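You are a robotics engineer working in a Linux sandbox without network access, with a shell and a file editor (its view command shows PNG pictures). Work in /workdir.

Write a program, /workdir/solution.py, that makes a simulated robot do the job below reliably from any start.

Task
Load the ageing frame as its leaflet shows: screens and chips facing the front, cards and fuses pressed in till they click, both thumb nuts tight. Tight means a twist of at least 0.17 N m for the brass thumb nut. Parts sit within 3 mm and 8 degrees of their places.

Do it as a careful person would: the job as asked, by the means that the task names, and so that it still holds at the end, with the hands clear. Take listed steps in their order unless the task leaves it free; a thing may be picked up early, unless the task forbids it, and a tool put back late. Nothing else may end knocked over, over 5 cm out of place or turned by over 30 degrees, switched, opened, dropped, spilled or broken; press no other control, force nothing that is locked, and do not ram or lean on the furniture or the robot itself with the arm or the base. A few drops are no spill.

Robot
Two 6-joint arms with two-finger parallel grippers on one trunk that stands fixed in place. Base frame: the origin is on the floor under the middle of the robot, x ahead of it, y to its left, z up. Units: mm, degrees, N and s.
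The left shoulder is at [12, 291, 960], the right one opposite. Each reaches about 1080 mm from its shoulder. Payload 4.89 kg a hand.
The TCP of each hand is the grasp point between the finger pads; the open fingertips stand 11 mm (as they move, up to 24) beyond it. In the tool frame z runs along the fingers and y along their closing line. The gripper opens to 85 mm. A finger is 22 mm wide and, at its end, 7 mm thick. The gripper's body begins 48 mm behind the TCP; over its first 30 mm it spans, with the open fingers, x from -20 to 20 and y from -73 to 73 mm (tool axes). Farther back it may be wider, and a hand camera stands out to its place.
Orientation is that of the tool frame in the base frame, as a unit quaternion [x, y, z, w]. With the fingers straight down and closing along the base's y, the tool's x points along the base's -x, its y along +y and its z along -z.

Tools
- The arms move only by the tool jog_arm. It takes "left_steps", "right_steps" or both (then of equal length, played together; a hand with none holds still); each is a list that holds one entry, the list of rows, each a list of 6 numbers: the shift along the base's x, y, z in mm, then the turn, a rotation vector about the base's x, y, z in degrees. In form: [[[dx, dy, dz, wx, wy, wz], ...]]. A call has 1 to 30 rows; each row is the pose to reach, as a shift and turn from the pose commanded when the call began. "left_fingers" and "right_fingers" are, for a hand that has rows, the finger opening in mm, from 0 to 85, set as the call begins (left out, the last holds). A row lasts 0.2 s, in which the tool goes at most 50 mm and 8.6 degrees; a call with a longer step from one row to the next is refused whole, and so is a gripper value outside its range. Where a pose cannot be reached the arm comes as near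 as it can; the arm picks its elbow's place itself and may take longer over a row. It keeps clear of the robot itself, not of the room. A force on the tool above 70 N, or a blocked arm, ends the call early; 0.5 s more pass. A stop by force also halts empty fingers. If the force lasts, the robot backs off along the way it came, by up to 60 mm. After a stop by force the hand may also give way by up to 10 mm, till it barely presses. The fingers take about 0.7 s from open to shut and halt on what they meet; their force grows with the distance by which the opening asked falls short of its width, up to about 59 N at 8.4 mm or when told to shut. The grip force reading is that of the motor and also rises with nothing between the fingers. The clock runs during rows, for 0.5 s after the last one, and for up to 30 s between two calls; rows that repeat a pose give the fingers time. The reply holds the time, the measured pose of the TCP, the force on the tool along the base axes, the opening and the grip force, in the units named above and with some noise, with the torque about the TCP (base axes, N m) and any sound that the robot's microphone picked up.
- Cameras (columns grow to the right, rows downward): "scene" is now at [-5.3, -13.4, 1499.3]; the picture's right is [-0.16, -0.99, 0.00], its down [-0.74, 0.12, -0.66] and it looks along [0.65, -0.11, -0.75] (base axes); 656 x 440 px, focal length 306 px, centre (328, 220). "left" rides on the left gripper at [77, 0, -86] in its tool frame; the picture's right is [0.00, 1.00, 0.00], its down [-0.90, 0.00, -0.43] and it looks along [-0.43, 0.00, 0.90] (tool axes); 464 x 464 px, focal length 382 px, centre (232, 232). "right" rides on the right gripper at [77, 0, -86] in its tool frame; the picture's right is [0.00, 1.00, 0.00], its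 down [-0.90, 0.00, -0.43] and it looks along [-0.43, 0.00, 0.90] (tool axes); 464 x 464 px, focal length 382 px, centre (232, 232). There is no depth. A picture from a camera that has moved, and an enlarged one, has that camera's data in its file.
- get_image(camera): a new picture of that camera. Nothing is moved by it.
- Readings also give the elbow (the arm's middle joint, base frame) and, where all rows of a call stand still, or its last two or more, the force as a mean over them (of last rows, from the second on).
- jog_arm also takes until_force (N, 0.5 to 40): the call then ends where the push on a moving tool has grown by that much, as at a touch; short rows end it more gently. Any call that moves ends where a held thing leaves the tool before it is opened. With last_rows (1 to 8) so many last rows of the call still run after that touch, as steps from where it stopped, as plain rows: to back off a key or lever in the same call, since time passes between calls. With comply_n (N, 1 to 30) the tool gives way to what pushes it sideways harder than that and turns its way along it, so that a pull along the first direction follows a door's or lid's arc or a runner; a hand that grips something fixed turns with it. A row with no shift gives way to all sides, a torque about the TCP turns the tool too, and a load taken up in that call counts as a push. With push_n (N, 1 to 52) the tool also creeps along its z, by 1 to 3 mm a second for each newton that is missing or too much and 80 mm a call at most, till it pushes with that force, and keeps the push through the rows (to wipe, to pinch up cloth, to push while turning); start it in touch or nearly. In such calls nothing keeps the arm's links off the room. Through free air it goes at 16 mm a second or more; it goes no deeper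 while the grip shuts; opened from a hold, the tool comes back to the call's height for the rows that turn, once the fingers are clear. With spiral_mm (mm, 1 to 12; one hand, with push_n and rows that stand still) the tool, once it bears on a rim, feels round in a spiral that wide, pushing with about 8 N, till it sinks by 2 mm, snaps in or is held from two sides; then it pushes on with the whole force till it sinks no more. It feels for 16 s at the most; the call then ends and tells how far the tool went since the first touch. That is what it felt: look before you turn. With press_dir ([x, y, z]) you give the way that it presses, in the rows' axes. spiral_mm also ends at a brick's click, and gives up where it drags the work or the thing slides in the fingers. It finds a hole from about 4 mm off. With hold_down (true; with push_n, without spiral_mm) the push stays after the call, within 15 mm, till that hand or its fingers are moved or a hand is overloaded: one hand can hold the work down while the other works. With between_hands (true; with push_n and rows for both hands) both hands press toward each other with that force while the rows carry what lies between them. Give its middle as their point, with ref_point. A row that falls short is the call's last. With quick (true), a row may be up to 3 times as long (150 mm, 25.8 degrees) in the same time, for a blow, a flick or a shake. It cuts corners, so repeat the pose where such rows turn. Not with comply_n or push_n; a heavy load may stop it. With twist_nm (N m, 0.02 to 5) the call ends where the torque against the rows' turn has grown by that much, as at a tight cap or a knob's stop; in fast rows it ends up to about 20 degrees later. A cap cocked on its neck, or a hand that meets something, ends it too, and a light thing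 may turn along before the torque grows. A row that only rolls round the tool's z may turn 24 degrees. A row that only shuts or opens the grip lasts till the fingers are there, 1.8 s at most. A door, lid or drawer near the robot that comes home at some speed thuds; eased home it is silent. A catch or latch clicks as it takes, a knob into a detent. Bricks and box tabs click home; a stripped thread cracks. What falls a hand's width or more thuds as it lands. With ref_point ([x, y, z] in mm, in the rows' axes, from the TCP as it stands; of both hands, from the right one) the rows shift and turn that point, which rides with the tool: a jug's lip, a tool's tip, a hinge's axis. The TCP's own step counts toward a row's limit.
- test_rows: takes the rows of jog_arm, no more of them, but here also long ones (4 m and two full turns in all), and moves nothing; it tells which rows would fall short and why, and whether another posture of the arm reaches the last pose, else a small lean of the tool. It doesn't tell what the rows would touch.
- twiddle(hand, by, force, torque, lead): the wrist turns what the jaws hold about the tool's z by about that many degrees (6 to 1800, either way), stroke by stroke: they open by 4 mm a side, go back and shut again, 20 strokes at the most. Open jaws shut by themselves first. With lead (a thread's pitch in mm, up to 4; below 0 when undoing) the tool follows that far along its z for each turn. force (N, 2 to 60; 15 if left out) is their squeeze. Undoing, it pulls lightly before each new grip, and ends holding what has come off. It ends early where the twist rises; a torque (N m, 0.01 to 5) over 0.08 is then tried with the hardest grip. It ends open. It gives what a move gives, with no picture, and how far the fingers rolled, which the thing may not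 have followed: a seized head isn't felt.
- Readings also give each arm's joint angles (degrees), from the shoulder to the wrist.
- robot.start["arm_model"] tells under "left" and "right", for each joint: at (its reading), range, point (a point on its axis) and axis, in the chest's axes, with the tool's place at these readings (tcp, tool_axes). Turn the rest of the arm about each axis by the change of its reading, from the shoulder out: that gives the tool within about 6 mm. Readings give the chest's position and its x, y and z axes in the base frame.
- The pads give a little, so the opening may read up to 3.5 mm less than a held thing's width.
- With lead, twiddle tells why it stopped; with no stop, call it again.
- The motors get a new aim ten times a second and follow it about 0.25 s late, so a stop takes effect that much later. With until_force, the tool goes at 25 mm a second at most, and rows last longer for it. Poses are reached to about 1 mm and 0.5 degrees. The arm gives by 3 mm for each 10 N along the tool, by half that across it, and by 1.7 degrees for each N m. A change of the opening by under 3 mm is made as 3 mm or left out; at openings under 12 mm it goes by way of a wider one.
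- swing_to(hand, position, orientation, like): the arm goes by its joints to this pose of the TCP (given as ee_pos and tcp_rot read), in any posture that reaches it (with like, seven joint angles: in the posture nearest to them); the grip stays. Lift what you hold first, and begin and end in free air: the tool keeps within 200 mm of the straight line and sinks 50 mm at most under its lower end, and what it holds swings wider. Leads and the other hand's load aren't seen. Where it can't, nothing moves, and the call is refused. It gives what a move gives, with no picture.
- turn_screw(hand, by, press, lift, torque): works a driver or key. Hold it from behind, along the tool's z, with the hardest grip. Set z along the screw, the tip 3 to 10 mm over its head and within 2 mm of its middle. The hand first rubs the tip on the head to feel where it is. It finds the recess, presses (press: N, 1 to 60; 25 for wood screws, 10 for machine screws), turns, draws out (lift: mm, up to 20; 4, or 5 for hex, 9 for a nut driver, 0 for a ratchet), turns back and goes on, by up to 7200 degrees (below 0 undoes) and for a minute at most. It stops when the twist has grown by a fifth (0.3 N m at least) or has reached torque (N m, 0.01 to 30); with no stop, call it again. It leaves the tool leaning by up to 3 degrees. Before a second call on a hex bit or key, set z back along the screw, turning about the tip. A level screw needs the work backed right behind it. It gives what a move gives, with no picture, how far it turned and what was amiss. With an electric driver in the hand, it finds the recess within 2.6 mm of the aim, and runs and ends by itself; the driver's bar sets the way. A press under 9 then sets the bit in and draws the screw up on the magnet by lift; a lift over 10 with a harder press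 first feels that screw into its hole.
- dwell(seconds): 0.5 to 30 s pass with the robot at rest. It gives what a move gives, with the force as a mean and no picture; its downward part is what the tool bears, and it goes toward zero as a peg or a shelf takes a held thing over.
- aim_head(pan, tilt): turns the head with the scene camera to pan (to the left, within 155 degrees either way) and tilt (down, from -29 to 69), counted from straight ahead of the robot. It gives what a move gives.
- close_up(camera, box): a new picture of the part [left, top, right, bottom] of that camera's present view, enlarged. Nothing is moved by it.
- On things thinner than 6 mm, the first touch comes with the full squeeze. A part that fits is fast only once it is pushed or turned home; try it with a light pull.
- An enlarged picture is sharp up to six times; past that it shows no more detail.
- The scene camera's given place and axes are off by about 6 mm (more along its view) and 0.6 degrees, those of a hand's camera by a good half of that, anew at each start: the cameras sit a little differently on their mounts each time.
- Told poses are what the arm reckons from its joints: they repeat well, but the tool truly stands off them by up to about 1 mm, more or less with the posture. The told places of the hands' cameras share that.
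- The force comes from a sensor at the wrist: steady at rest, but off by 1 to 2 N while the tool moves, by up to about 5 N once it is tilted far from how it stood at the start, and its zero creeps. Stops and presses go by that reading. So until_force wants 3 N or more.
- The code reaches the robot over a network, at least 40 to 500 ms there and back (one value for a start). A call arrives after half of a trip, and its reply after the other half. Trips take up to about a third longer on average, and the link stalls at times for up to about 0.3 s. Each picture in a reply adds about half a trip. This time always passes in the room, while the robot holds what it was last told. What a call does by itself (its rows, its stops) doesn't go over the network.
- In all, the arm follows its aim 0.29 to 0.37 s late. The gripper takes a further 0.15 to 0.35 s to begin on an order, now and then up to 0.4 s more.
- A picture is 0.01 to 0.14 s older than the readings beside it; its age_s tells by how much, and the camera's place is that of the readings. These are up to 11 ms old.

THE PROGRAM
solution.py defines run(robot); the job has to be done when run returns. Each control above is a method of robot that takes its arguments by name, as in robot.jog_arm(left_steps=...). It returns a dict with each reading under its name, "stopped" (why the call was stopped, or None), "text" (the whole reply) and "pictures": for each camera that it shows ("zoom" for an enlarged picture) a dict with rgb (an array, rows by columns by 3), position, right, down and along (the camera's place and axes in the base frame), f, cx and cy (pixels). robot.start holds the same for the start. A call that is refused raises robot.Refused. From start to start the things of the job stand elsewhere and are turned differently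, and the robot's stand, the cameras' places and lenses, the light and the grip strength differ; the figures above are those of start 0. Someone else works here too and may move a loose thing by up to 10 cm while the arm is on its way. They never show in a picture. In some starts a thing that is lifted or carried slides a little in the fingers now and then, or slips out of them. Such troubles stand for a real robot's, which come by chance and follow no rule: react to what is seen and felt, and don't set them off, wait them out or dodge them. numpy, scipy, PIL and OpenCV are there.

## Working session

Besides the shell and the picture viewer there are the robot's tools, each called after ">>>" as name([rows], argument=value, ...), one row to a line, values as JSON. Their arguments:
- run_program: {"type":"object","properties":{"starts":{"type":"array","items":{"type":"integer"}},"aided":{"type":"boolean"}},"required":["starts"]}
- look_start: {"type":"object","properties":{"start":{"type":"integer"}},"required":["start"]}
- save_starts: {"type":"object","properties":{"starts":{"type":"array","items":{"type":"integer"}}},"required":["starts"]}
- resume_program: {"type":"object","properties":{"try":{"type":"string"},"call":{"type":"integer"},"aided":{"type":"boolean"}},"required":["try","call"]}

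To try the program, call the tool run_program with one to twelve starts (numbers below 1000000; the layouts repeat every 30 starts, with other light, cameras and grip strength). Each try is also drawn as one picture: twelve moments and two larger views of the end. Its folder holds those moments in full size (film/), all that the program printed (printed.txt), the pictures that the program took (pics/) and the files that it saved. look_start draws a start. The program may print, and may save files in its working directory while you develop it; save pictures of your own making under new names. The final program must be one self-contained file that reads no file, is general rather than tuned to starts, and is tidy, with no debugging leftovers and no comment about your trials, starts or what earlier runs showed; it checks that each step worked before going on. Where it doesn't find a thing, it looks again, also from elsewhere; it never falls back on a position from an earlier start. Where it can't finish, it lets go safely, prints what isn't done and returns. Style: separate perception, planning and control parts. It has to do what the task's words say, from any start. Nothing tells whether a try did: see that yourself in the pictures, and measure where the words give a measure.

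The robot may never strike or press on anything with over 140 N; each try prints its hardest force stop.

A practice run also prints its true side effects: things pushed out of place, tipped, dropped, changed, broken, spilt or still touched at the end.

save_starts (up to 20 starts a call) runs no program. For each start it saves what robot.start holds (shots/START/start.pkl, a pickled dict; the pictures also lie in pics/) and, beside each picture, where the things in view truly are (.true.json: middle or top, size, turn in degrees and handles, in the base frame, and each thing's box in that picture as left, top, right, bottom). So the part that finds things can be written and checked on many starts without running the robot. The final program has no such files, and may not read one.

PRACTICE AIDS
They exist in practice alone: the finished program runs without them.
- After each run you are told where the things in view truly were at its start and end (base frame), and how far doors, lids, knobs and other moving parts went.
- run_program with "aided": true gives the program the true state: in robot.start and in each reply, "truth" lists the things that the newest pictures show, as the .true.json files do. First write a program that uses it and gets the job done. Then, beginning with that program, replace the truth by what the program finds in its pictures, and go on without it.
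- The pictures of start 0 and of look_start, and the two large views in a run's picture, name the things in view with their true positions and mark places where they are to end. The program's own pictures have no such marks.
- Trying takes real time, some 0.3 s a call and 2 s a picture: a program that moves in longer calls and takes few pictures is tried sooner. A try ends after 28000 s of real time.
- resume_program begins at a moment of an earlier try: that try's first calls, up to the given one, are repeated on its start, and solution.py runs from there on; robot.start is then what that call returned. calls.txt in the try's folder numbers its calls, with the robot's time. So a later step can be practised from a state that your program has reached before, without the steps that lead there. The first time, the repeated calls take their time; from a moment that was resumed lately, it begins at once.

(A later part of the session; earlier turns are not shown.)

```bash
cd /workdir && cat src/57_planner.py src/52_grips.py
```

```text
class Move:
    """One part's trip in one hand: to its seat, or, where seat is None, to a rest on the way.

    After a makeshift move it is open how the part will come to lie.
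    """

    def __init__(self, thing, arm, grip, target, seat, cost, makeshift=False):
        self.thing, self.arm, self.grip, self.target, self.seat, self.cost = thing, arm, grip, target, seat, cost
        self.makeshift = makeshift


class Planner:
    """Chooses the arm, the grip and the rests for a part. Of the arms it needs only their kinematic chains."""

    RELAY_COST, SECOND_ARM_COST, FAILURE_COST, MAKESHIFT_COST = 6.0, 4.0, 4.0, 36.0

    def __init__(self, bench, arms):
        self.bench, self.arms = bench, arms

    def holding_cost(self, arm, grip, pose, obstacles):
        """How awkward it is to hold a part at a pose with a grip; infinite where it is out of reach or too tight."""
        tool = raised(pose @ grip.pose, 0.5 * grip.by_touch)
        lean = 180.0 - tilt_of(tool)
        if lean > 62 or abs(tool[2, 1]) > 0.6:
            return np.inf
        hand = hand_solids(grip.opening)
        if clearance(carried(tool, finger_solids(grip.width) + hand), obstacles, 1.0) < 0.3:
            return np.inf
        way = [solid for height in (3, 15, 35) for solid in carried(over(tool, height), hand)]
        gap = clearance(way, obstacles, 3.0)
        joints = arm.chain.solve(tool) if gap > 0.5 else None
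        if joints is None or arm.chain.solve(raised(tool, 35), relaxed=True) is None:
            return np.inf
        if clearance(arm.chain.solids(joints), obstacles, 5.0) < 5.0:
            return np.inf
        camera_low = max(-tool[2, 0], 0.0)
        return lean / 12 + 3 * camera_low + (3.0 - gap) + max(0.0, 25 - joints[2]) / 12 + abs(joints[5]) / 400

    def seating_cost(self, arm, grip, seat, pose, obstacles):
        """The same at a seat. A hard push wants the tool upright, and any seat a firm grip."""
        cost = self.holding_cost(arm, grip, pose, obstacles) + 20 * (grip not in GRIPS[seat.kind])
        return cost + seat.clicks * (180.0 - tilt_of(pose @ grip.pose)) / 3

    def holds(self, thing, improvised=()):
        """Each arm with each grip, and what that choice costs by itself."""
        grips = GRIPS[thing.kind] + FALLEN_GRIPS[thing.kind] * thing.lies + list(improvised)
        return [(arm, grip, grip.cost + k * self.SECOND_ARM_COST + self.FAILURE_COST * thing.failed.count(grip))
                for k, arm in enumerate(self.arms) for grip in grips]

    def direct_move(self, things, seat):
        """The cheapest way to bring one of these parts to a seat in one go, or None."""
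        best, least = None, np.inf
        for thing in things:
            obstacles = self.bench.obstacles([thing], unknown=True)
            for arm, grip, cost in self.holds(thing):
                cost += len(thing.failed)
                if cost + (180.0 - tilt_of(thing.pose @ grip.pose)) / 12 >= least:
                    continue
                cost += self.holding_cost(arm, grip, thing.pose, obstacles)
                for target in seat.poses(self.bench.frame) if cost < least else ():
                    total = cost + self.seating_cost(arm, grip, seat, target, obstacles)
                    if total < least:
                        best, least = Move(thing, arm, grip, target, seat, total), total
        return best

    def open_spots(self, thing):
        """Places where a part can be laid down with room all round: on the frame, or else on the bench."""
        bench, size = self.bench, np.ptp(np.concatenate(thing.kind.bulk), axis=0).max()
        spots = ([bench.frame @ shift(x, -45) for x in (60, -60, 0)]
                 + [bench.ground @ shift(x, -145) for x in (90, 30, -30, -90)]
                 + [bench.ground @ shift(x, y) for x, y in ((-210, 70), (-210, 130), (60, 145), (-60, 145), (0, 145))])
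        room = block(0, 0, size + 31, min(size + 17, 90), (0, 9))
        parts = [solid for other in bench.things if other is not thing for solid in other.solids()]
        return [spot for spot in spots if clearance([carry(spot, room)], parts) > 0][:3]

    def rests(self, thing):
        """Poses in which a part can be put down, to be taken again another way."""
        bench, kind = self.bench, thing.kind
        holders = [pose for held, pose in bench.holders if held is kind or kind in CARDS and held is PATTERN_CARD]
        if kind is FUSE and bench.fuse_rack is not None:
            holders = [bench.fuse_rack @ shift(0, y, FUSE_IN_HOLDER) for y in FUSE_HOLDERS]
        stances = [np.eye(4)] + [DISPLAY_ON_SIDE] * (kind is DISPLAY and thing.lies)
        in_holders = [holder @ turn(Z * spin) @ stance for holder in holders for spin in FACES for stance in stances]
        in_open = []
        if kind in (CRADLE, BAR, NUT):
            in_open += [bench.ground @ shift(x, y) @ turn(Z * yaw)
                        for x, y in ((0, -140), (-90, -140), (90, -140), (-210, 70), (-210, 130), (0, 145))
                        for yaw in (0, 90, 180, -90)]
        if kind is FUSE:
            in_open += [spot @ turn(Z * yaw) @ kind.lying(True) @ turn(Z * spin)
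                        for spot, yaw, spin in itertools.product(self.open_spots(thing), (0, 45, -45), FACES)]
        elif thing.lies and kind is not BAR:
            in_open += [spot @ turn(Z * yaw) @ kind.lying(thing.pose[2, 1] > 0)
                        for spot, yaw in itertools.product(self.open_spots(thing), range(0, 360, 45))]
        others = [solid for other in bench.things if other is not thing for solid in other.solids()]
        fixed = bench.obstacles([thing], unknown=True)
        in_open = [pose for pose in in_open if clearance(carried(raised(pose, 1.0), kind.bulk), fixed, 1.0) > 0.5]
        return [pose for pose in in_holders + in_open if clearance(carried(pose, kind.bulk), others, 5.0) >= 5.0]

    def relayed_move(self, thing, seat, improvised=()):
        """The first move of the cheapest way to a seat by one or two rests, or None."""
        obstacles, holds = self.bench.obstacles([thing], unknown=True), self.holds(thing, improvised)
        seats = seat.poses(self.bench.frame)
        poses = [thing.pose] + self.rests(thing)
        costs = np.array([[self.holding_cost(arm, grip, pose, obstacles) for arm, grip, _ in holds] for pose in poses]
                         + [[self.seating_cost(arm, grip, seat, pose, obstacles) for arm, grip, _ in holds]
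                            for pose in seats])
        legs = costs[:, None] + costs[None] + [cost for _, _, cost in holds]
        to_go = legs.min(2)[:, -len(seats):].min(1)
        to_go = np.minimum(to_go, (legs.min(2) + to_go + self.RELAY_COST).min(1))
        totals = (legs[0] + to_go[:, None] + self.RELAY_COST + len(thing.failed))[1:-len(seats)]
        if not totals.size or totals.min() == np.inf:
            return None
        rest, hold = np.unravel_index(totals.argmin(), totals.shape)
        return Move(thing, *holds[hold][:2], poses[1 + rest], None, totals.min())

    def makeshift_move(self, thing, improvised):
        """A move that lifts a part out of a tight spot or an odd attitude, in any grip that holds.

        It lays the part down in the open, as flat as it can.
        """
        bench, kind = self.bench, thing.kind
        obstacles = bench.obstacles([thing], unknown=True)
        offers = [(arm, grip, cost) for arm, grip, cost in self.holds(thing, improvised) if grip not in thing.failed]
        options = []
        for arm, grip, cost in offers:
            cost += self.holding_cost(arm, grip, thing.pose, obstacles) / 4
            for tip in [0 * Y] + either_way(25 * Y, 50 * Y, 33 * X) if cost < np.inf else ():
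                pose = thing.pose @ grip.pose @ turn(tip) @ inverse(grip.pose)
                options.append((cost + 12 * (1 - abs(pose[2, 2 if kind in (BAR, NUT) else 1])) + length(tip) / 25, arm, grip, pose))
        for cost, arm, grip, pose in sorted(options, key=lambda option: option[0])[:60]:
            lowest = np.concatenate(carried(pose, kind.bulk + carried(grip.pose, finger_solids(grip.opening))))[:, 2].min()
            middle = np.concatenate(carried(pose, kind.bulk)).mean(0)
            for spot, yaw in itertools.product(self.open_spots(thing), (0, 60, -60, 120, -120)):
                target = spot @ placed(0.5 * Z, yaw - yaw_of(spot)) @ shift(*-middle[:2], -lowest) @ pose
                if (clearance(carried(target, kind.bulk), obstacles, 1.0) > 0.3
                        and self.holding_cost(arm, grip, target, obstacles) < np.inf):
                    return Move(thing, arm, grip, target, None, cost, makeshift=True)
        return None

    def improvised_move(self, thing, seat):
        """A move for a part that the usual grips don't suit, or None."""
        improvised = pinches(thing, self.bench.obstacles([thing], unknown=True))
        return (thing.kind is not FUSE and self.relayed_move(thing, seat, improvised)) or self.makeshift_move(thing, improvised)

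    def best_move(self, things, seat):
        best = self.direct_move(things, seat)
        if best is None or best.cost > 2 * self.RELAY_COST + 4:
            moves = [best] + [self.relayed_move(thing, seat) for thing in things]
            best = min((move for move in moves if move), key=lambda move: move.cost, default=None)
        if best is None or best.cost > self.MAKESHIFT_COST and seat.kind is FUSE:
            moves = (self.improvised_move(thing, seat) for thing in things if not thing.doubtful)
            best = next((move for move in moves if move), best)
        return best

    def plan(self, seat):
        """The next move toward filling a seat, or None. A part that has fallen comes first, as it may be in the way."""
        things = self.bench.loose(seat.kind)
        fallen = [thing for thing in things if len(thing.failed) < 3 and (
            thing.lies and seat.kind is not FUSE or clearance(thing.solids(), [self.bench.over_frame], 1.0) < 0)]
        return fallen and self.best_move(fallen, seat) or self.best_move(things, seat)

    def is_free(self, arm, pose, opening):
        """Whether a hand can stand at a pose with room to spare."""
        joints = arm.chain.solve(pose, relaxed=True)
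        return joints is not None and clearance(carried(pose, hand_solids(opening)) + arm.chain.solids(joints),
                                                self.bench.obstacles(unknown=True), 8.0) >= 8.0

    def sighting(self, arm, tool, kind):
        """Pose near a grip, and opening, from which the hand's camera sees the part well."""
        back = 190 if kind is BAR else 55
        aside = shift(*carry(self.bench.frame, -45 * Y) - self.bench.frame[:3, 3]) if kind is DISPLAY else np.eye(4)
        for distance, rise in ((back, 0), (back, 20), (55, 20), (45, 40), (20, 60), (0, 60), (0, 90)):
            pose = aside @ raised(hover_pose(tool, distance), rise)
            if self.is_free(arm, pose, WIDE_OPEN):
                return pose, WIDE_OPEN
        return over(tool, 35), None

    def lookouts(self, point, distance, spins, camera_seats):
        """Arms and poses from which a hand's camera looks at a point, the handiest first."""
        for arm, lean, spin in itertools.product(self.arms, (0, 15, 30), spins):
            pose = viewpoint(arm.chain, camera_seats[arm], point, yaw_of(self.bench.frame) + spin, lean, distance)
            if self.is_free(arm, pose, WIDE_OPEN):
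                yield arm, pose

    def press_grip(self, arm, thing, spots):
        """The handiest way to set the shut fingers on a part's top at each of these spots, or None."""
        obstacles = self.bench.obstacles([thing], unknown=True)
        grips = [Grip((0, 0, 0), spin, lean, -11 * np.sin(np.radians(abs(lean))), 0, 0)
                 for spin in FACES + EDGES for lean in LEANS[:5]]
        costs = [sum(self.holding_cost(arm, grip, spot, obstacles) for spot in spots) for grip in grips]
        return grips[int(np.argmin(costs))] if min(costs) < np.inf else None
class Grip:
    """A way to hold a part: pose is the tool's pose in the part's frame.

    The fingers close on point, along the part's y when spin is 0, and reach past it by bite. A lean
    above 0 raises the camera's side; aside moves the pads toward the camera. play is the room at each pad
    before the fingers close. With by_touch, the fingertips feel for the surface that the part lies on.
    With sideways, the part's x counts as its up.
    """

    def __init__(self, point, spin, lean, bite, width, play=5.0, cost=0.0, aside=0.0, by_touch=False, sideways=False):
        self.pose = (shift(*point) @ turn(Y * 90 * sideways) @ turn(Z * spin) @ turn(Y * lean) @ FINGERS_DOWN
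                     @ shift(aside, 0, bite - tip_reach(width)))
        self.width, self.opening, self.cost, self.by_touch = width, width + 2 * play, cost, by_touch
        self.least_width = max(width / 2, width - 3)
        self.label = (tuple(point), spin, lean, play, 'touch' * by_touch, 'sideways' * sideways)  #dev


class Pinch:
    """A grip that is made up for a part in a tight spot."""

    by_touch = True

    def __init__(self, pose, width, opening, cost):
        self.pose, self.width, self.opening, self.cost = pose, width, opening, cost
        self.least_width = min(width / 2, 3.0)
        self.label = ('pinch', width, opening, cost)  #dev

    def resembles(self, other):
        return length(step_between(self.pose, other.pose) * (1, 1, 1, 0.2, 0.2, 0.2)) < 4


def either_way(*angles):
    return [sign * angle for angle in angles for sign in (1, -1)]


FACES, EDGES = (0, 180), (90, -90)
LEANS = [0] + either_way(10, 20, 28, 35, 42)
SLANTS = either_way(33, 39, 45, 52, 60, 75, 90, 105, 120, 135)


def flat_grips(point, width, depth, leans, play, cost, sideways=False):
    """Grips by the edges of a part that lies on a face: the fingertips reach down to depth below a point in it.

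    At a lean of 90 the tool stands square on the face; otherwise a corner of each pad holds the part.
    Below 62 the same grip can then hold the part upright.
    """
    grips = []
    for spin, lean in itertools.product(EDGES, leans):
        under = -depth * np.sign(spin) * np.sign(lean)
        aside = 0.0 if abs(lean) == 90 else -11.0 * np.sign(lean) * np.sign(90 - abs(lean))
        grips.append(Grip(point + under * Y, spin, lean, 0, width, play, cost, aside, True, sideways))
    return grips


def all_round(point, spins, bite, width, play, cost, sideways=False):
    """Grips on a point from every side."""
    return [Grip(point, spin, lean, bite, width, play, cost, sideways=sideways) for spin in spins for lean in range(-165, 181, 15)]


def card_grips(width):
    return ([Grip((0, 0, 39), spin, lean, 8, 8, 4.5) for spin in FACES for lean in LEANS]
            + [Grip((0, 0, 28), spin, lean, 9, width, 4, 3.0) for spin in EDGES for lean in LEANS])


def fallen_card_grips(width):
    return (flat_grips((0, 0, 39), width, 2.9, SLANTS, 3.5, 2.0) + all_round((0, 0, 39), EDGES, 5, width, 3.5, 1.5)
            + all_round((0, 0, 16), EDGES, 7, width, 3.5, 4.0) + all_round((0, 0, 39), FACES, 4, 8, 4.5, 1.0)
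            + flat_grips((0, 0, 22), 44, 0.5, SLANTS[4:], 3.5, 5.0, True) + all_round((0, 0, 22), EDGES, 7, 44, 3.5, 4.0, True))


GRIPS = {
    PATTERN_CARD: card_grips(52.0),
    DRIVER_CARD: card_grips(34.0),
    FUSE: ([Grip((0, 0, 14), spin, lean, 4.5 - abs(lean) / 9, 5, 4) for spin in FACES for lean in LEANS[:5]]
           + [Grip((0, 0, 14), spin, lean, 4.5 - abs(lean) / 9, 19, 3, 1.0) for spin in EDGES for lean in LEANS[:7]]
           + flat_grips((0, 0, 14.5), 19, 1.8, (-35, -40), 3, 0.0)
           + flat_grips((0, 0, 13), 19, 1.8, (90, -90), 3, 0.0)
           + flat_grips((0, 0, 13), 19, 1.8, (-50, -60, 60, -75, 75, 105, -105, 120, -120, 135), 3, 0.5)),
    BAR: [Grip((x, 0, 1), spin, 0, 0, 16, 5, abs(x) / 20) for spin in FACES for x in (0, 30, -30, 60, -60)],
    NUT: [Grip((0, 0, 4.5), spin, 0, 0, 23, 5) for spin in range(0, 360, 30)],
    CRADLE: ([Grip((x, 0, 9), spin, lean, 6.5 - abs(lean) / 6, 20, 4, abs(x) / 20)
              for spin in FACES for x in (0, -25) for lean in LEANS[:7]]
             + [Grip((40, -6.25, 42), spin, lean, 8, 14, 4, 4.0) for spin in EDGES for lean in LEANS[:7]]
             + [Grip((40, -6.25, 42), spin, lean, 8, 7.5, 5, 6.0) for spin in FACES for lean in LEANS[:7]]),
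    DISPLAY: [Grip((2, 0, 38), spin, lean, 8, 2.3, 5.5, spin / 60) for spin in FACES for lean in LEANS[:7]],
}

# Further grips for parts that have fallen over.
FALLEN_GRIPS = {
    PATTERN_CARD: fallen_card_grips(52.0),
    DRIVER_CARD: fallen_card_grips(34.0),
    FUSE: [Grip((0, 0, 13), spin, lean, 1.5, 5, 4, 2.0) for spin in FACES for lean in either_way(45, 65, 90, 135) + [180]],
    BAR: [Grip((x, 0, 4), spin, lean, 5, 8, 5, abs(x) / 20, sideways=True)
          for spin in EDGES for lean in either_way(90) for x in (0, 50, -50)],
    NUT: [Grip((0, 0, 9), spin, lean, 0.5 if lean % 90 else 4, 23, 4, 2.0)
          for spin in range(0, 360, 30) for lean in either_way(45, 90, 135) + [180]],
    CRADLE: (flat_grips((40, -6.25, 40), 14, 3.1, SLANTS, 4, 3.0) + all_round((40, -6.25, 42), EDGES, 6, 14, 4, 3.0)
             + all_round((-8, 0, 8), FACES, 4, 20, 4, 3.0) + all_round((-8, 0, 8), EDGES, 5, 16, 4, 3.0, True)),
    DISPLAY: (flat_grips((0, 0, 46), 65.6, 0.75, SLANTS[:12], 3, 5.0)
              + flat_grips((0, 0, 8), 65.6, 0.75, either_way(110, 130, 150), 3, 5.0)
              + flat_grips((-8, 0, 24.25), 48.5, 0.75, either_way(60, 120, 140), 3.5, 4.0, True)
              + flat_grips((20, 0, 24.25), 48.5, 0.75, SLANTS[:12], 3.5, 3.0, True)
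              + flat_grips((4, 0, 24.25), 48.5, 0.75, SLANTS[12:], 3.5, 3.0, True)
              + all_round((14, 0, 24.25), EDGES, 6, 48.5, 3.5, 2.0, True) + all_round((8, 0, 30), FACES, 4, 2.3, 5.5, 1.0)),
}


def squeeze(points):
    """How the pads would close on a part, given as a point for each mm, from the middle of the fingertips in the tool's axes.

    Gives the risk that it escapes, the middle and the width of what they hold, and the opening that it needs; or None.
    """
    held, rims, passed = (points[(abs(points[:, 0]) < 11 - inset) & (points[:, 2] < -inset)] for inset in (1.8, 0, -1.5))
    if len(held) < 65:
        return None
    low, high = held[:, 1].min(), held[:, 1].max()
    first, second = held[held[:, 1] < low + 0.6][:, ::2], held[held[:, 1] > high - 0.6][:, ::2]
    skew = KDTree(first).query(second)[0].min() / max(high - low, 1.0)
    middle, width = (low + high) / 2, np.ptp(rims[:, 1])
    wedge, opening = (width - (high - low)) / 1.8, 2 * (np.abs(passed[:, 1] - middle).max() + 2.5)
    if skew > 0.5 or wedge > 1.0 or high - low < 1.5 or opening > WIDE_OPEN:
        return None
    risk = 10 * skew + 4 * wedge + 4 / np.sqrt(min(len(first), len(second))) + 3 * max(1 - len(held) / 2300, 0)
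    return risk, middle, width, opening


def pinch_attitudes(thing):
    """Attitudes of the tool in which the pads meet a part's faces squarely. A fuse is small enough to take any."""
    if thing.kind is FUSE:
        return [turn(Z * yaw) @ turn(Y * lean) @ turn(X * roll) @ FINGERS_DOWN
                for yaw, lean, roll in itertools.product(range(0, 180, 10), (0, 25, -25, 42, -42), (0, 12, -12))]
    return [turn(Z * np.degrees(np.arctan2(-x, y))) @ turn(X * np.degrees(np.arcsin(z))) @ turn(Y * lean) @ FINGERS_DOWN
            for x, y, z in thing.pose[:3, :3].T if abs(z) < 0.6 for lean in range(-50, 51, 10)]


def pinches(thing, obstacles):
    """Grips on a part for which the fingers have room: the safest for each attitude of the tool."""
    firm, limp = ([GLASS], [PULL_TAB, FLEX_TAIL]) if thing.kind is DISPLAY else (thing.kind.bulk, [])
    body = np.concatenate([box(*(np.linspace(low, high, int(high - low) + 2) for low, high in zip(solid.min(0), solid.max(0))))
                           for solid in firm])
    body = carry(thing.pose, body)
    near = [solid for solid in obstacles if clearance([solid], thing.solids(), 45.0) < 45.0] + carried(thing.pose, limp)
    found = []
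    for attitude in pinch_attitudes(thing):
        points, holds = carry(inverse(attitude), body), []
        for aside in np.arange(points[:, 0].min() - 6, points[:, 0].max() + 6, thing.kind.span / 12):
            strip = points[abs(points[:, 0] - aside) < 12.5]
            strip = strip[strip[:, 2] < strip[:, 2].min() + 16]
            for depth in strip[:, 2].min() + np.arange(2.5, 14, 0.75):
                tips = carry(attitude, box((aside - 11, aside + 11), [strip[:, 1].mean()], [depth]))
                hold = tips[:, 2].min() > body[:, 2].min() - 1.5 and squeeze(strip - (aside, 0, depth))
                if hold:
                    risk, middle, width, opening = hold
                    holds.append((risk + (180 - tilt_of(attitude)) / 25,
                                  attitude @ shift(aside, middle, depth - tip_reach(width)), width, opening))
        for risk, tool, width, opening in sorted(holds, key=lambda hold: hold[0]):
            fingers = finger_solids(width) + finger_solids(opening)
            if all(clearance(carried(raised(tool, rise), fingers), near, 2.0) > 0.3 + rise for rise in (0.9, 0.0)):
                found += [Pinch(inverse(thing.pose) @ tool @ turn(Z * spin), width, opening, risk) for spin in FACES]
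                break
    fresh = [pinch for pinch in found if not any(pinch.resembles(other) for other in thing.failed)]
    return sorted(fresh, key=lambda pinch: pinch.cost)[:60]


def hover_pose(tool, distance=55.0):
    """Pose short of a grip, from which the hand's camera has the part in its middle."""
    return tool @ shift(z=-distance)


def viewpoint(chain, camera_seat, point, yaw, lean, distance):
    """Pose of a tool whose camera looks at a point from a distance. It leans toward the arm's shoulder."""
    outward = np.radians(chain.bearing(point))
    attitude = turn(np.array([np.sin(outward), -np.cos(outward), 0]) * lean) @ turn(Z * yaw) @ FINGERS_DOWN
    return shift(*point) @ attitude @ shift(*-carry(camera_seat, Z * distance))


def over(tool, height):
    """Pose from which the open fingers come down on a grip: above it, in the plane of the pads."""
    upward = Z - tool[:3, 1] * tool[2, 1]
    return shift(*upward * height / length(upward)) @ tool
```

```bash
cd /workdir && cat src/80_job.py src/74_station.py
```

```text
# ======================================================================================================
# The job
# ======================================================================================================

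class Job:
    MOVES_PER_SEAT = 24

    def __init__(self, robot):
        self.station = Station(robot)
        self.seats = leaflet_steps()

    def next_move(self, seat):
        """Plans the next move for a seat, after a new look at the bench if a part is missing or nothing suits."""
        station = self.station
        for second_look in (False, True):
            if second_look:
                station.bench.forget(seat.kind)
            if second_look or (station.bench.missing() and not station.bench.surveyed):
                station.survey()
            move = station.planner.plan(seat)
            for thing in [move.thing] if move else station.bench.loose(seat.kind):
                if thing.doubtful:
                    station.study(thing)
                    return None
            if move:
                return move
        raise Trouble(f"no part for {seat.name} was found within reach")

    def work_on(self, seat):
        """Makes one move for a seat. Where things keep going wrong, it looks the frame and the bench over again."""
        seat.moves += 1
        if seat.moves > self.MOVES_PER_SEAT:
            raise Trouble(f"{seat.name} couldn't be fitted")
        dump_state(self)  #dev
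        move = self.next_move(seat)
        dump_state(self)  #dev
        try:
            if move:
                log('MOVE', seat.name, 'seat' if move.seat else ('rest', show(self.station, move.target)), move.arm.side, move.grip.label, move.cost, 'from', show(self.station, move.thing.pose))  #dev
                Trip(self.station, move).run()
        except Mishap as mishap:
            print(f"{seat.name}: {mishap}")
            log('MISHAP', seat.name, str(mishap))  #dev
            seat.mishaps += 1
            if seat.mishaps % 3 == 0:
                self.station.review(self.seats)
                self.station.survey()

    def undone(self):
        return [seat for seat in self.seats if not seat.thing]

    def run(self):
        try:
            if self.station.bench is None:
                self.station.set_up()
            while self.undone():
                self.work_on(self.undone()[0])
                if not self.undone():
                    self.station.review(self.seats)
        finally:
            self.station.park(self.station.arms)


def run(robot):
    robot = Logged(robot)  #dev
    job = Job(robot)
    try:
        job.run()
    except (Trouble, robot.Refused) as trouble:
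        print(f"Stopped: {trouble}")
        log('STOPPED', str(trouble))  #dev
    undone = [seat.name for seat in job.undone()]
    print("Not done: " + ", ".join(undone) if undone else "The frame is loaded.")
class Station:
    """The robot at the bench: it takes its hands about, and keeps what is known of the bench up to date."""

    def __init__(self, robot):
        self.link = Link(robot)
        self.arms = [Arm(self.link, side) for side in ("right", "left")]
        self.scene = Camera(self.link, "scene", self.arms)
        self.cameras = {arm: Camera(self.link, arm.side, self.arms, arm) for arm in self.arms}
        self.bench = self.planner = None

    def travel(self, arm, pose, opening=None, load=(), but=(), stride=45.0):
        """Takes a hand to a pose, over whatever is in the way; a load is carried low. Tells whether it arrived."""
        carrying = hand_solids(arm.width) + list(load) + ([] if opening is None else hand_solids(opening))
        obstacles = self.bench.obstacles(but, unknown=True) if self.bench else []
        route = find_route(arm.chain, arm.pose, pose, carrying, obstacles, BENCH_HEIGHT + (0 if load else 70))
        if route is None:
            log('NO ROUTE', arm.side, pose[:3, 3])  #dev
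            return False
        up, across, down = paced(route[0], 20.0), paced(route[1], stride), paced(route[2], 20.0)
        if opening and clearance(carried(arm.pose, hand_solids(opening)), obstacles) < 10 and opening > arm.width + 3:
            return arm.follow(up) and arm.follow(across + across[-1:] + down, opening)
        return arm.follow(up + up[-1:] + across + across[-1:] + down, opening)

    def park(self, arms):
        for arm in arms:
            pose = shift(380, np.copysign(400, arm.chain.points[0, 1]), 1100) @ FINGERS_DOWN
            if length(step_between(arm.pose, pose)) > 10 and not self.travel(arm, pose):
                arm.move(raised(arm.pose, 80), 15)
                self.travel(arm, pose)

    def call_up(self, arm):
        """Makes an arm ready for work, with the other one out of its way."""
        self.park([other for other in self.arms if other is not arm])
        if self.cameras[arm].mount is None:
            fit = self.calibrate(arm, self.socket_views(arm), (1, 1, 0.7, 0.15))
            arm.bias = self.bench.frame @ inverse(fit.pose)

    def socket_views(self, arm):
        """Pictures of the frame's sockets from several sides."""
        camera, frame, views = self.cameras[arm], self.bench.frame, []
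        for x, spin, least_lean, distance in ((-70, 0, 0, 200), (80, 0, 0, 200), (6, 90, 0, 250), (6, 180, 25, 210),
                                              (-70, 180, 0, 200), (80, 180, 0, 200)):
            for lean in range(least_lean, 41, 10):
                pose = viewpoint(arm.chain, camera.seat, carry(frame, (x, 43, 0)), yaw_of(frame) + spin, lean, distance)
                if arm.chain.solve(pose) is not None and self.travel(arm, pose, WIDE_OPEN):
                    views.append(camera.look())
                    break
        return views

    def calibrate(self, arm, views, frame_spread):
        """Finds the place of an arm's camera, and the frame as that arm reckons."""
        hiding = carried(self.bench.frame, STUDS) + [solid for thing in self.bench.things for solid in thing.solids()]
        fit, self.cameras[arm].mount = calibrate_on_frame(views, self.bench.frame, frame_spread, (4, 0.5), hiding)
        log('calibrated', arm.side, fit.pose[:3, 3], yaw_of(fit.pose), fit.values, fit.support)  #dev
        return fit

    def feel_top(self, arm, spot):
        """Height of a surface, by a light touch with the shut fingers; None if it isn't near where it was seen."""
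        tool = spot @ FINGERS_DOWN @ shift(z=-tip_reach(0))
        if not self.travel(arm, raised(tool, 40), 0):
            return None
        arm.set_fingers(0)
        touched = arm.feel(raised(tool, 6), 4, 4.0) or arm.feel(raised(tool, -4), 4, 1.0)
        if touched:
            arm.press(6)
        off = arm.pose[2, 3] - tool[2, 3]
        log('feel top', touched, off)  #dev
        arm.move(raised(arm.pose, 30), 8)
        return spot[2, 3] + off if touched and abs(off) < 2.5 else None

    def set_up(self):
        """Finds the frame, first with the scene camera and then with a hand's, and calibrates both on it."""
        self.park(self.arms)
        view = self.scene.look()
        frame, score = find_frame([view], view.on_plane(view.centre, BENCH_HEIGHT + FRAME_HEIGHT), 399,
                                  range(-90, 91, 3), 3.0)
        view = self.scene.look(carry(frame, FRAME_BODY), 1.25)
        rough, score = find_frame([view], frame[:3, 3], 24, yaw_of(frame) + np.arange(-4, 4.1), 1.5)
        log('frame', rough[:3, 3], yaw_of(rough), score)  #dev
        if score < 0.5:
            raise Trouble("the frame wasn't found")
        self.bench = bench = Bench(rough)
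        self.planner = Planner(bench, self.arms)
        views = self.socket_views(self.arms[0])
        bench.frame, _ = find_frame(views, rough[:3, 3], 39, yaw_of(rough) + np.arange(-2, 2.1), 1.5)
        fit = self.calibrate(self.arms[0], views, (10, 10, 3, 1.5))
        if fit.support < 0.6:
            raise Trouble("the frame's sockets weren't made out")
        bench.frame = fit.pose
        top = self.feel_top(self.arms[0], bench.frame @ shift(0, -45))
        if top is not None:
            bench.frame = raised(bench.frame, top - bench.frame[2, 3])
            bench.frame = self.calibrate(self.arms[0], views, (3, 3, 0.05, 1.0)).pose
        apart = (bench.frame - rough)[:3, 3] @ view.told[:3, :3]
        _, self.scene.mount = calibrate_on_frame([view], bench.frame, (0.01,) * 4, (6, 0.6),
                                                 carried(bench.frame, STUDS), apart)

    def survey(self):
        """Finds the loose parts anew with the scene camera, and those that it misses with a hand's."""
        self.park(self.arms)
        bench = self.bench
        view = self.scene.look(carry(bench.ground, bench.AREA), tiles=2)
        if bench.leaflet is None:
            bench.leaflet = find_leaflet(view, bench)
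        bench.update(view, [kind for kind in KINDS if kind is not FUSE])
        if bench.fuse_rack is None:
            self.locate_fuse_rack(view)
        bench.update(view, [FUSE])
        self.search(view)
        bench.surveyed = True

    def locate_fuse_rack(self, view):
        """Looks closely at the places where the scene camera shows something like the fuses' rack."""
        bench = self.bench
        for rough in fuse_rack_candidates(view, bench):
            views = []
            for spins in ((0, 180), (90, -90)):
                camera = self.look_at(rough[:3, 3], 230, spins)
                if camera:
                    views.append(camera.look())
            fit, holders = refine_fuse_rack(views, rough, bench.obstacles())
            log('rack', bench.local(fit.pose[:3, 3]), fit.values, fit.support, holders)  #dev
            if fit.support + 0.1 * holders > 1.0:
                bench.fuse_rack = fit.pose
                return

    def look_at(self, point, distance, spins=(0, 90, -90, 180)):
        """Brings a hand's camera to bear on a point, and gives that camera, or None."""
        seats = {arm: camera.seat for arm, camera in self.cameras.items()}
        for arm, pose in self.planner.lookouts(point, distance, spins, seats):
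            self.call_up(arm)
            if self.travel(arm, pose, WIDE_OPEN):
                return self.cameras[arm]
        return None

    def search(self, overview):
        """Follows up what an overview shows, then looks over the bench with a hand's camera till no part is missing."""
        bench = self.bench
        self.follow_up(overview)
        spots = list(carry(bench.ground, box((-260, -20, 220), (-110, 110), [0])))
        if bench.last_loss is not None:
            spots = sorted(spots + [np.r_[bench.last_loss[:2], bench.height]], key=lambda spot: length(spot - bench.last_loss))
        for spins, spot in itertools.product(((0, 90, -90, 180), (180, -90, 90)), spots):
            if not bench.missing():
                break
            log('search', [kind.name for kind in bench.missing()], bench.local(spot))  #dev
            camera = self.look_at(spot, 380, spins)
            if camera:
                view = camera.look(tiles=2)
                bench.update(view, bench.missing())
                self.follow_up(view)

    def follow_up(self, view):
        """Studies the parts that have just turned up, and then any patch of a missing part's colour."""
        bench = self.bench
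        near = bench.frame[:3, 3] if bench.last_loss is None else bench.last_loss
        for thing in [thing for thing in bench.things if thing.doubtful and thing.kind is not FUSE]:
            self.study(thing)
        for kind in bench.missing():
            for spot in sorted(traces(view, kind, bench), key=lambda spot: length(spot - near))[:3]:
                thing = Thing(kind, shift(*spot - kind.centre))
                log('trace', kind.name, bench.local(spot))  #dev
                if kind in bench.missing() and not bench.is_decoy(thing):
                    bench.things.append(thing)
                    self.study(thing)

    def study(self, thing):
        """Looks at a part from several sides till its pose is beyond doubt, whichever way it lies."""
        bench, kind = self.bench, thing.kind
        views, fit = [], Fit(None, thing.pose)
        for spins in ((0, 180), (90, -90), (180, 0), (-90, 90)):
            pose = fit.pose if fit.support > 0.45 else thing.pose
            spot, reach = carry(pose, kind.centre), kind.span + 35
            camera = self.look_at(spot, 380 if kind is BAR else 215, spins)
            if camera is None:
                continue
            views.append(camera.look(surroundings(Thing(kind, pose), 20) if fit.support > 0.8
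                                     else spot + reach * np.r_[np.eye(3), -np.eye(3)]))
            if len(views) > 1:
                fit = any_pose(views, kind, pose, bench.obstacles([thing]), bench.of_colour(kind.cue, thing))
                log('study', kind.name, len(views), show(self, fit.pose), fit.support, fit.count, truth_off(self, Thing(kind, fit.pose)))  #dev
            if fit.support > (0.88 if len(views) == 2 and kind is DISPLAY else 0.95 if len(views) == 2 else 0.8) or len(views) == 3 and not fit.count:
                break
        if fit.support > 0.7:
            thing.pose, thing.views, thing.doubtful = bench.settled(kind, fit.pose, thing), views, False
        else:
            bench.dismiss(thing)

    def inspect(self, camera, thing):
        """Takes a close picture of a part and corrects its pose by it. Tells whether it lies as was thought."""
        bench, kind = self.bench, thing.kind
        view = camera.look(surroundings(thing, 16))
        hiding = bench.obstacles([thing])
        fit = resting_pose([view], kind, thing.pose, hiding)
        log('inspect', kind.name, len(thing.views), show(self, fit.pose), 'moved', step_between(thing.pose, fit.pose), fit.support, fit.count)  #dev
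        if fit.support < 0.45 and fit.count > 20:
            bench.lose(thing)
            bench.update(camera.look(tiles=2))
            return False
        if thing.views:
            together = resting_pose([view] + thing.views, kind, thing.pose, hiding)
            log('  together', step_between(thing.pose, together.pose), together.support, together.count)  #dev
            thing.doubtful = together.support < 0.75 * fit.support or length(carry(fit.pose, kind.middle) - thing.middle) > 3
            fit = together
        else:
            thing.doubtful = fit.support < (0.65 if kind in (BAR, DISPLAY) else 0.87)
        if thing.doubtful:
            thing.views = []
        else:
            thing.pose = bench.settled(kind, fit.pose, thing)
            bench.note_holder(thing)
        return not thing.doubtful

    def check_seat(self, camera, thing):
        """Fits a part, in a new close picture, near the pose where it should sit."""
        return seated_pose(camera.look(surroundings(thing, 16)), thing.kind, thing.pose, self.bench.obstacles([thing]))

    def review(self, seats):
        """Looks the filled seats over, closely where there is a doubt. Empties those whose part is out of place."""
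        bench = self.bench
        self.park(self.arms)
        overview = self.scene.look(bench.over_frame, 1.1)
        for seat, thing in [(seat, seat.thing) for seat in seats if seat.thing]:
            fit = seated_pose(overview, thing.kind, thing.pose, bench.obstacles([thing]))
            log('review', seat.name, step_between(thing.pose, fit.pose), fit.support, fit.count)  #dev
            for spins in ((0, 180), (90, -90), (180, 0)):
                if fit.support > 0.45 and sits_at(thing.pose, fit.pose):
                    break
                camera = self.look_at(thing.middle, 220, spins)
                if camera:
                    fit = self.check_seat(camera, thing)
                    log('  closely', step_between(thing.pose, fit.pose), fit.support, fit.count)  #dev
            if fit.count > 20 and not (fit.support > 0.45 and sits_at(thing.pose, fit.pose)):
                print(f"{seat.name}: it is out of place")
                seat.thing = None
                bench.lose(thing)
```

```bash
cd /workdir && cat src/76_trip.py src/70_control.py
```

```text
class Mishap(Exception):
    """A move went wrong, or doesn't suit any more; the job looks again and plans anew."""


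class Trip:
    """Carries out one move: takes the part, brings it to its target and leaves it there."""

    TIGHT = 0.25
    FUSE_CREEP = 0.6
    RETRY_SHIFTS = ((0, 0), (0.7, 0), (0, 0), (0, 0.9), (0, -0.9), (-0.9, 0))

    def __init__(self, station, move):
        self.station, self.bench, self.planner = station, station.bench, station.planner
        self.thing, self.kind, self.arm, self.grip = move.thing, move.thing.kind, move.arm, move.grip
        self.target, self.seat, self.makeshift = move.target, move.seat, move.makeshift
        self.camera = station.cameras[self.arm]
        self.held, self.sure = None, True

    def run(self):
        self.station.call_up(self.arm)
        self.sight()
        origin = self.thing.pose
        try:
            self.take()
            if self.seat and self.set_in():
                self.let_go()
                self.confirm()
            elif self.seat or not self.put_down(self.target):
                self.put_down(origin)
                self.fail("it didn't go in")
        finally:
            if self.held is not None:
                self.abandon()

    def fail(self, reason):
        self.thing.failed.append(self.grip)
        raise Mishap(reason)

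    def go_to_sighting(self, pose):
        place, opening = self.planner.sighting(self.arm, pose @ self.grip.pose, self.kind)
        return self.station.travel(self.arm, place, opening or self.grip.opening)

    def sight(self):
        """Looks at the part from near its grip, and makes sure that the grip still suits."""
        if not self.go_to_sighting(self.thing.pose):
            self.fail("there is no way to it")
        if not self.station.inspect(self.camera, self.thing):
            raise Mishap("it doesn't lie as it was last seen")
        obstacles = self.bench.obstacles([self.thing], unknown=True)
        pose = raised(self.thing.pose, 0.4 * self.grip.by_touch)
        if self.planner.holding_cost(self.arm, self.grip, pose, obstacles) == np.inf:
            raise Mishap("the grip doesn't suit")

    def take(self):
        arm, grip, thing = self.arm, self.grip, self.thing
        tool = thing.pose @ grip.pose
        if not self.station.travel(arm, over(tool, 30), grip.opening):
            self.fail("there is no way to it")
        arm.settle(over(tool, 30))
        thing.views = []
        for height, stride in ((6, 4.0), (-2.5 * grip.by_touch, 1.0)):
            if arm.feel(over(arm.pose, over(tool, height)[2, 3] - arm.pose[2, 3]), 4, stride):
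                break
        short = arm.pose[2, 3] - tool[2, 3]
        gripped = short < 1.5 and grip.least_width < arm.set_fingers(0) < grip.width + 2.0
        slack = inverse(arm.pose) @ tool
        log('take', short, arm.width, slack[:3, 3], rotvec_of(slack))  #dev
        if not gripped:
            self.let_go()
            thing.doubtful = True
            self.fail("the fingers didn't get hold of it")
        self.held = nudge(np.r_[slack[:3, 3], rotvec_of(slack)] * (1, 0, 1, 0, 1, 0)) @ inverse(grip.pose)
        self.lift(14)

    @property
    def part(self):
        """The held part's pose."""
        return self.arm.pose @ self.held

    def height_over(self, pose):
        return self.part[2, 3] - pose[2, 3]

    def lift(self, height):
        self.arm.ease()
        self.arm.move(raised(self.arm.pose, height), 4)
        self.check_hold()

    def check_hold(self):
        if self.arm.width < self.grip.least_width:
            self.thing.pose = self.part
            self.bench.lose(self.thing)
            self.held = None
            self.arm.ease()
            self.arm.move(raised(self.arm.pose, 40), 10, self.grip.opening)
            raise Mishap("it slipped out of the fingers")

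    def hover_height(self, pose, entry):
        """The least height over a pose at which the hand and the part have room to move sideways."""
        solids = hand_solids(self.arm.width) + carried(self.held, self.kind.bulk)
        obstacles = self.bench.obstacles([self.thing])
        for height in entry + np.arange(8, 60, 6):
            if clearance(carried(raised(pose, height) @ inverse(self.held), solids), obstacles) >= 6.0:
                return height
        return entry + 8

    def bring(self, pose, height):
        """Carries the part to a height over a pose. Tells whether it arrived."""
        tool = raised(pose, height) @ inverse(self.held)
        arrived = (length(step_between(self.arm.pose, tool)) < 6
                   or self.station.travel(self.arm, tool, stride=35, load=carried(self.held, self.kind.bulk),
                                          but=[self.thing]))
        self.check_hold()
        return arrived

    def look_in_hand(self):
        """Measures how the part sits in the fingers, or finds that this isn't sure any more. Gives the hand's picture."""
        arm, thing = self.arm, self.thing
        thing.pose = self.part
        points = surroundings(thing, 14)
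        views = [self.camera.look(points), self.station.scene.look(points, 1.3)]
        fit = held_pose(views, self.kind, arm.pose, self.held, self.grip.width, self.bench.obstacles([thing]))
        log('in hand', fit.values, fit.support, fit.count, 'truth', truth_off(self.station, thing))  #dev
        self.sure = fit.support > 0.55 or fit.count < 20
        if fit.support > 0.55:
            thing.pose, self.held = fit.pose, inverse(arm.pose) @ fit.pose
        return views[0]

    def approach(self, pose, entry, strict=False):
        """Lines the part up over a pose and lowers it till it touches. Tells whether it got there.

        If strict, it only does so when it is sure how the part sits in the fingers.
        """
        arm, bench = self.arm, self.bench
        hover = self.hover_height(pose, entry)
        if not self.bring(pose, hover):
            return False
        view = self.look_in_hand()
        if strict and not self.sure:
            return False
        if self.kind is FUSE or self.kind in CARDS:
            frame = frame_as_seen(view, bench.frame, [each for thing in bench.things for each in thing.solids()])
            log('frame as seen', frame.values, frame.support, frame.count)  #dev
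            if frame.support > 0.7 and frame.count > 40:
                pose = frame.pose @ inverse(bench.frame) @ pose
        arm.settle(raised(pose, hover) @ inverse(self.held))
        log('above', show(self.station, self.part))  #dev
        for height, stride in ((entry + 2.5, 3.0), (-3.0, 1.0)):
            if arm.feel(raised(arm.pose, height - self.height_over(pose)), 4, stride):
                break
        log('contact', show(self.station, self.part))  #dev
        self.check_hold()
        return True

    def back_out(self, pose, entry):
        self.lift(max(self.hover_height(pose, entry) - self.height_over(pose), 3.0))

    def lies_at(self, pose, height):
        """Whether a new look shows the held part in line with a pose, and no higher over it than this."""
        self.look_in_hand()
        off = step_between(pose, self.part)
        log('lies at', off)  #dev
        return self.sure and length(off[:2]) < 2.5 and -2.5 < off[2] < height and length(off[3:]) < 6.0

    @property
    def clicked(self):
        return self.station.link.clicked

    def set_in(self):
        """Brings the part home in its seat. Tells whether it went in.

        Under the hard push that a fuse needs the hand creeps away from the shoulder, so it starts a little short.
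        """
        drive = self.push_in if self.seat.clicks else self.screw_down if self.kind is NUT else self.slip_in
        inward = -turn(Z * self.arm.chain.bearing(self.target[:3, 3]))[:3, :2]
        self.station.link.clicked = False
        for aside in np.add(self.RETRY_SHIFTS, (self.FUSE_CREEP * (self.kind is FUSE), 0)):
            if self.approach(shift(*inward @ aside) @ self.target, self.seat.entry, True) and drive(self.target, self.seat.entry):
                return True
            self.back_out(self.target, self.seat.entry)
        return False

    def push_in(self, pose, entry):
        """Pushes a card or a fuse into its socket. Tells whether it is in, with or without its click."""
        arm = self.arm
        for force, highest in ((12, entry + 3.0), (26, entry + 0.3), (40, entry)):
            if not self.clicked and self.height_over(pose) < highest:
                arm.shove(force, self.height_over(pose))
                log('push', force, show(self.station, self.part))  #dev
        arm.ease()
        log('eased', show(self.station, self.part))  #dev
        self.check_hold()
        return self.clicked or (self.height_over(pose) < entry - 2.5 and self.lies_at(pose, entry - 2.5))

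    def find_opening(self, pose, entry):
        """If the part bears on the rim of its hole or slot: pushes lightly, and then feels round for it."""
        for options in ({}, {"spiral_mm": 2.5}):
            if entry - 2.5 < self.height_over(pose) < entry + 3.0:
                self.arm.press(10, **options)
                self.arm.ease()
                log('opening', options, show(self.station, self.part))  #dev
                self.check_hold()

    def slip_in(self, pose, entry):
        """Lets a part down onto its pins or into its slot. Tells whether it is down."""
        self.find_opening(pose, entry)
        if self.height_over(pose) > 1.5:
            self.arm.feel(raised(self.arm.pose, -3 - self.height_over(pose)), 8, 1.0)
            log('deeper', show(self.station, self.part))  #dev
            self.check_hold()
        return self.lies_at(pose, min(entry - 2.5, 5.5))

    def screw_down(self, pose, entry):
        """Runs a nut down its stud. Tells whether it is tight; if it isn't, it is in the fingers again."""
        arm = self.arm
        self.find_opening(pose, entry)
        height = self.height_over(pose)
        if height > entry - 2.5:
            return False
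        for _ in range(6):
            reply = arm.twiddle(1800, self.TIGHT, THREAD_PITCH)
            height = max(height - THREAD_PITCH * reply["fingers rolled"] / 360, 0.0)
            log('twiddle', reply['stopped'], height, show(self.station, self.part))  #dev
            if "torque asked for" in (reply["stopped"] or "") and height < 2.5:
                return True
            if self.height_over(pose) > height + 1.5:
                arm.feel(raised(arm.pose, height - self.height_over(pose)), 5, 2.0)
        for _ in range(4):
            arm.twiddle(-1800, 2 * self.TIGHT, -THREAD_PITCH)
            if arm.width < self.grip.width + 2.5:
                return False
        self.let_go()
        raise Trouble("a thumb nut neither tightens nor comes off")

    def put_down(self, pose):
        """Leaves the part at a rest, or where it came from. Tells whether it did."""
        thing, kind = self.thing, self.kind
        entry = HOLDER_DEPTHS[kind] if stands_in_holder(kind, pose) and not self.makeshift else 0.0
        for _ in range(3):
            if self.approach(pose, max(entry, 4.0)) and (not entry or self.slip_in(pose, entry) or not self.sure):
                thing.pose = self.bench.settled(kind, self.part, thing)
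                as_planned = self.sure and self.height_over(pose) < 1.5 and not self.makeshift
                thing.doubtful = not as_planned or thing.lies and (kind is not FUSE or self.seat is not None)
                thing.failed = thing.failed if self.seat else []
                self.let_go()
                return True
            self.back_out(pose, entry)
        return False

    def abandon(self):
        """Sets the part down on whatever is under it."""
        self.arm.ease()
        self.arm.feel(raised(self.arm.pose, self.bench.height - 2 - self.part[2, 3]), 5, 3.0)
        self.thing.pose, self.thing.doubtful = self.part, True
        self.let_go()

    def let_go(self):
        self.arm.ease()
        self.arm.set_fingers(self.grip.opening)
        self.held = None
        self.arm.move(over(self.arm.pose, 25), 6)

    def press_home(self):
        """Presses on the part's top with the shut fingers till it clicks. Tells whether it is home."""
        arm, pose = self.arm, self.thing.pose @ shift(z=self.kind.height)
        grip = self.planner.press_grip(arm, self.thing, [pose])
        if grip is None or not self.station.travel(arm, raised(pose, 20) @ grip.pose, 0):
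            return False
        arm.settle(raised(pose, 15) @ grip.pose)
        home = (self.target @ shift(z=self.kind.height) @ grip.pose)[2, 3]
        if arm.feel(raised(arm.pose, home - 2 - arm.pose[2, 3]), 5, 1.5):
            for force in (26, 40, 40):
                if not self.clicked and arm.pose[2, 3] < home + self.seat.entry:
                    arm.shove(force, 5.0)
            arm.ease()
        proud = arm.pose[2, 3] - home
        log('pressed home', self.clicked, proud)  #dev
        arm.move(raised(arm.pose, 25), 6)
        return self.clicked or abs(proud) < 1.0

    def confirm(self):
        """Looks whether the part sits in its seat, and presses it home if it hasn't clicked yet."""
        thing = self.thing
        thing.pose = self.target
        self.go_to_sighting(self.target)
        fit = self.station.check_seat(self.camera, thing)
        off = step_between(self.target, fit.pose)
        log('seated', show(self.station, fit.pose), fit.support, truth_near(self.station, thing))  #dev
        unclicked = self.seat.clicks and not self.clicked
        if fit.support < (0.72 if unclicked else 0.6):
            self.bench.lose(thing)
            raise Mishap("it isn't in its seat")
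        thing.pose = fit.pose
        if not (sits_at(raised(self.target, off[2]), fit.pose) and self.press_home() if unclicked
                else sits_at(self.target, fit.pose)):
            self.fail("it doesn't sit right")
        thing.pose, thing.fitted, self.seat.thing = self.target, True, thing
# ======================================================================================================
# Control
# ======================================================================================================

class Trouble(Exception):
    """Something that the job can't get past."""


class Link:
    """The robot's controls, with its newest readings. clicked tells that a catch was heard to take, and still holds."""

    def __init__(self, robot):
        self.robot, self.readings = robot, dict(robot.start)
        self.clicked = False

    def call(self, control, **arguments):
        reply = getattr(self.robot, control)(**arguments)
        self.readings.update(reply)
        heard = " ".join(line for line in reply["text"].splitlines() if line.startswith("heard"))
        for sound in re.findall("snap|click|pop", heard):
            self.clicked = sound != "pop"
        return reply


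class Arm:
    """One arm. bias corrects its told poses, so that both arms agree on where the frame is."""

    RUN_UP = np.array([3.0, 3.0, 3.0, 1.2, 1.2, 1.2])

    def __init__(self, link, side):
        self.link, self.side = link, side
        self.chain = Chain(link.readings, side)
        self.bias = np.eye(4)
        self.bumps = 0

    def reading(self, name):
        return np.array(self.link.readings[f"{self.side}_{name}"], float)

    @property
    def pose(self):
        pose = shift(*self.reading("ee_pos"))
        pose[:3, :3] = Rotation.from_quat(self.reading("tcp_rot")).as_matrix()
        return self.bias @ pose

    @property
    def width(self):
        return float(self.reading("grip_width"))

    def solids(self):
        joints = self.reading("joint angles")[self.chain.used]
        return carried(self.pose, hand_solids(self.width)) + self.chain.solids(joints)

    def play(self, poses, opening=None, **options):
        """Runs through poses, one row each, and gives the last reply."""
        if opening is not None:
            options[f"{self.side}_fingers"] = round(float(np.clip(opening, 0, WIDE_OPEN)), 1)
        origin = self.pose
        poses = paced([origin, poses[0]], 48.0, 8.4)[:-1] + poses
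        for first in range(0, len(poses), 30):
            part = poses[first:first + 30]
            rows = [step_between(origin, pose).round(3).tolist() for pose in part]
            reply = self.link.call("jog_arm", **{f"{self.side}_steps": [rows]}, **options)
            origin = part[-1]
            if reply["stopped"] or length(step_between(self.pose, origin)) > 20:
                break
        return reply

    def follow(self, poses, opening=None):
        """Runs through poses in free air. Tells whether it arrived."""
        reply = self.play(poses + poses[-1:], opening)
        self.bumps += bool(reply["stopped"])
        if reply["stopped"] and self.bumps > 3:
            raise Trouble("the arm keeps running into something")
        return not reply["stopped"] and length(step_between(self.pose, poses[-1])) < 5.0

    def move(self, pose, stride, opening=None):
        return self.follow(paced([self.pose, pose], stride), opening)

    def settle(self, pose):
        """Comes to a pose as exactly as it can.

        The arm skips or rounds very short steps, so it takes a run-up; and it stops with some scatter, so that later
        misses are made up for only in part.
        """
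        for share in (1, 1 / 2, 1 / 3):
            aim = stepped(self.pose, share * step_between(self.pose, pose))
            self.follow(paced([self.pose, stepped(aim, self.RUN_UP)], 8.0) + [aim])
            miss = step_between(self.pose, pose)
            log('settle', miss)  #dev
            if length(miss[:2]) < 0.3 and length(miss[3:]) < 0.4:
                break

    def feel(self, pose, force, stride):
        """Moves straight to a pose, but stops at a touch. Tells whether it was stopped."""
        return bool(self.play(paced([self.pose, pose], stride), until_force=force)["stopped"])

    def shove(self, force, travel):
        """Pushes straight down till the force is reached, on something that may give by so much.

        The arm gives more along the tool than across it, so its aim leans a little the way of the tool.
        """
        along = self.pose[:3, 2]
        way = -Z - 0.5 * along * along[2]
        self.feel(shift(*way / -way[2] * (max(travel, 0) + force / 2 + 4)) @ self.pose, force, force / 16)

    def press(self, force, **options):
        """Pushes straight down with a force. The push stays till ease is called."""
        self.play([self.pose] * 4, push_n=force, press_dir=[0, 0, -1], **options)

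    def ease(self):
        """Takes a push back."""
        for _ in range(3):
            if self.reading("ft_force")[2] > 5.0:
                self.press(2)

    def twiddle(self, by, torque, lead):
        return self.link.call("twiddle", hand=self.side, by=by, force=20, torque=torque, lead=lead)

    def set_fingers(self, opening):
        self.play([self.pose], opening)
        return self.width


class Camera:
    """The scene camera, or the one on an arm. mount corrects its told place."""

    def __init__(self, link, name, arms, arm=None):
        self.link, self.name, self.arms, self.arm = link, name, arms, arm
        self.whole = View(link.readings["pictures"][name])
        self.seat = inverse(arm.pose) @ self.whole.told if arm else self.whole.told
        self.mount = None

    def look(self, points=None, margin=1.0, tiles=1):
        """A new picture. With points it is enlarged round them; it may be put together from tiles x tiles."""
        pose = self.arm.pose @ self.seat if self.arm else self.seat
        size, zoom, middle = self.whole.size, 1.0, self.whole.centre
        if points is not None:
            pixels = self.whole.project(points, pose if self.mount is None else pose @ self.mount) + 0.5
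            zoom = min(6.0 / tiles, float(np.min(size / (margin * np.ptp(pixels, axis=0) + 1))))
            middle = (pixels.min(0) + pixels.max(0)) / 2
        if max(zoom, 1.0) * tiles < 1.15:
            picture = self.link.call("get_image", camera=self.name)["pictures"][self.name]
        else:
            extent = size / max(zoom, 1.0)
            corner = np.clip(middle - extent / 2, 0, size - extent)
            boxes = [np.r_[corner + extent * cell / tiles, corner + extent * np.add(cell, 1) / tiles]
                     for cell in itertools.product(range(tiles), repeat=2)]
            picture = stitched([self.link.call("close_up", camera=self.name, box=each.round(3).tolist())
                                ["pictures"]["zoom"] for each in boxes])
        return View(picture, self.mount, [solid for arm in self.arms for solid in arm.solids()],
                    self.arm.bias if self.arm else None)
```

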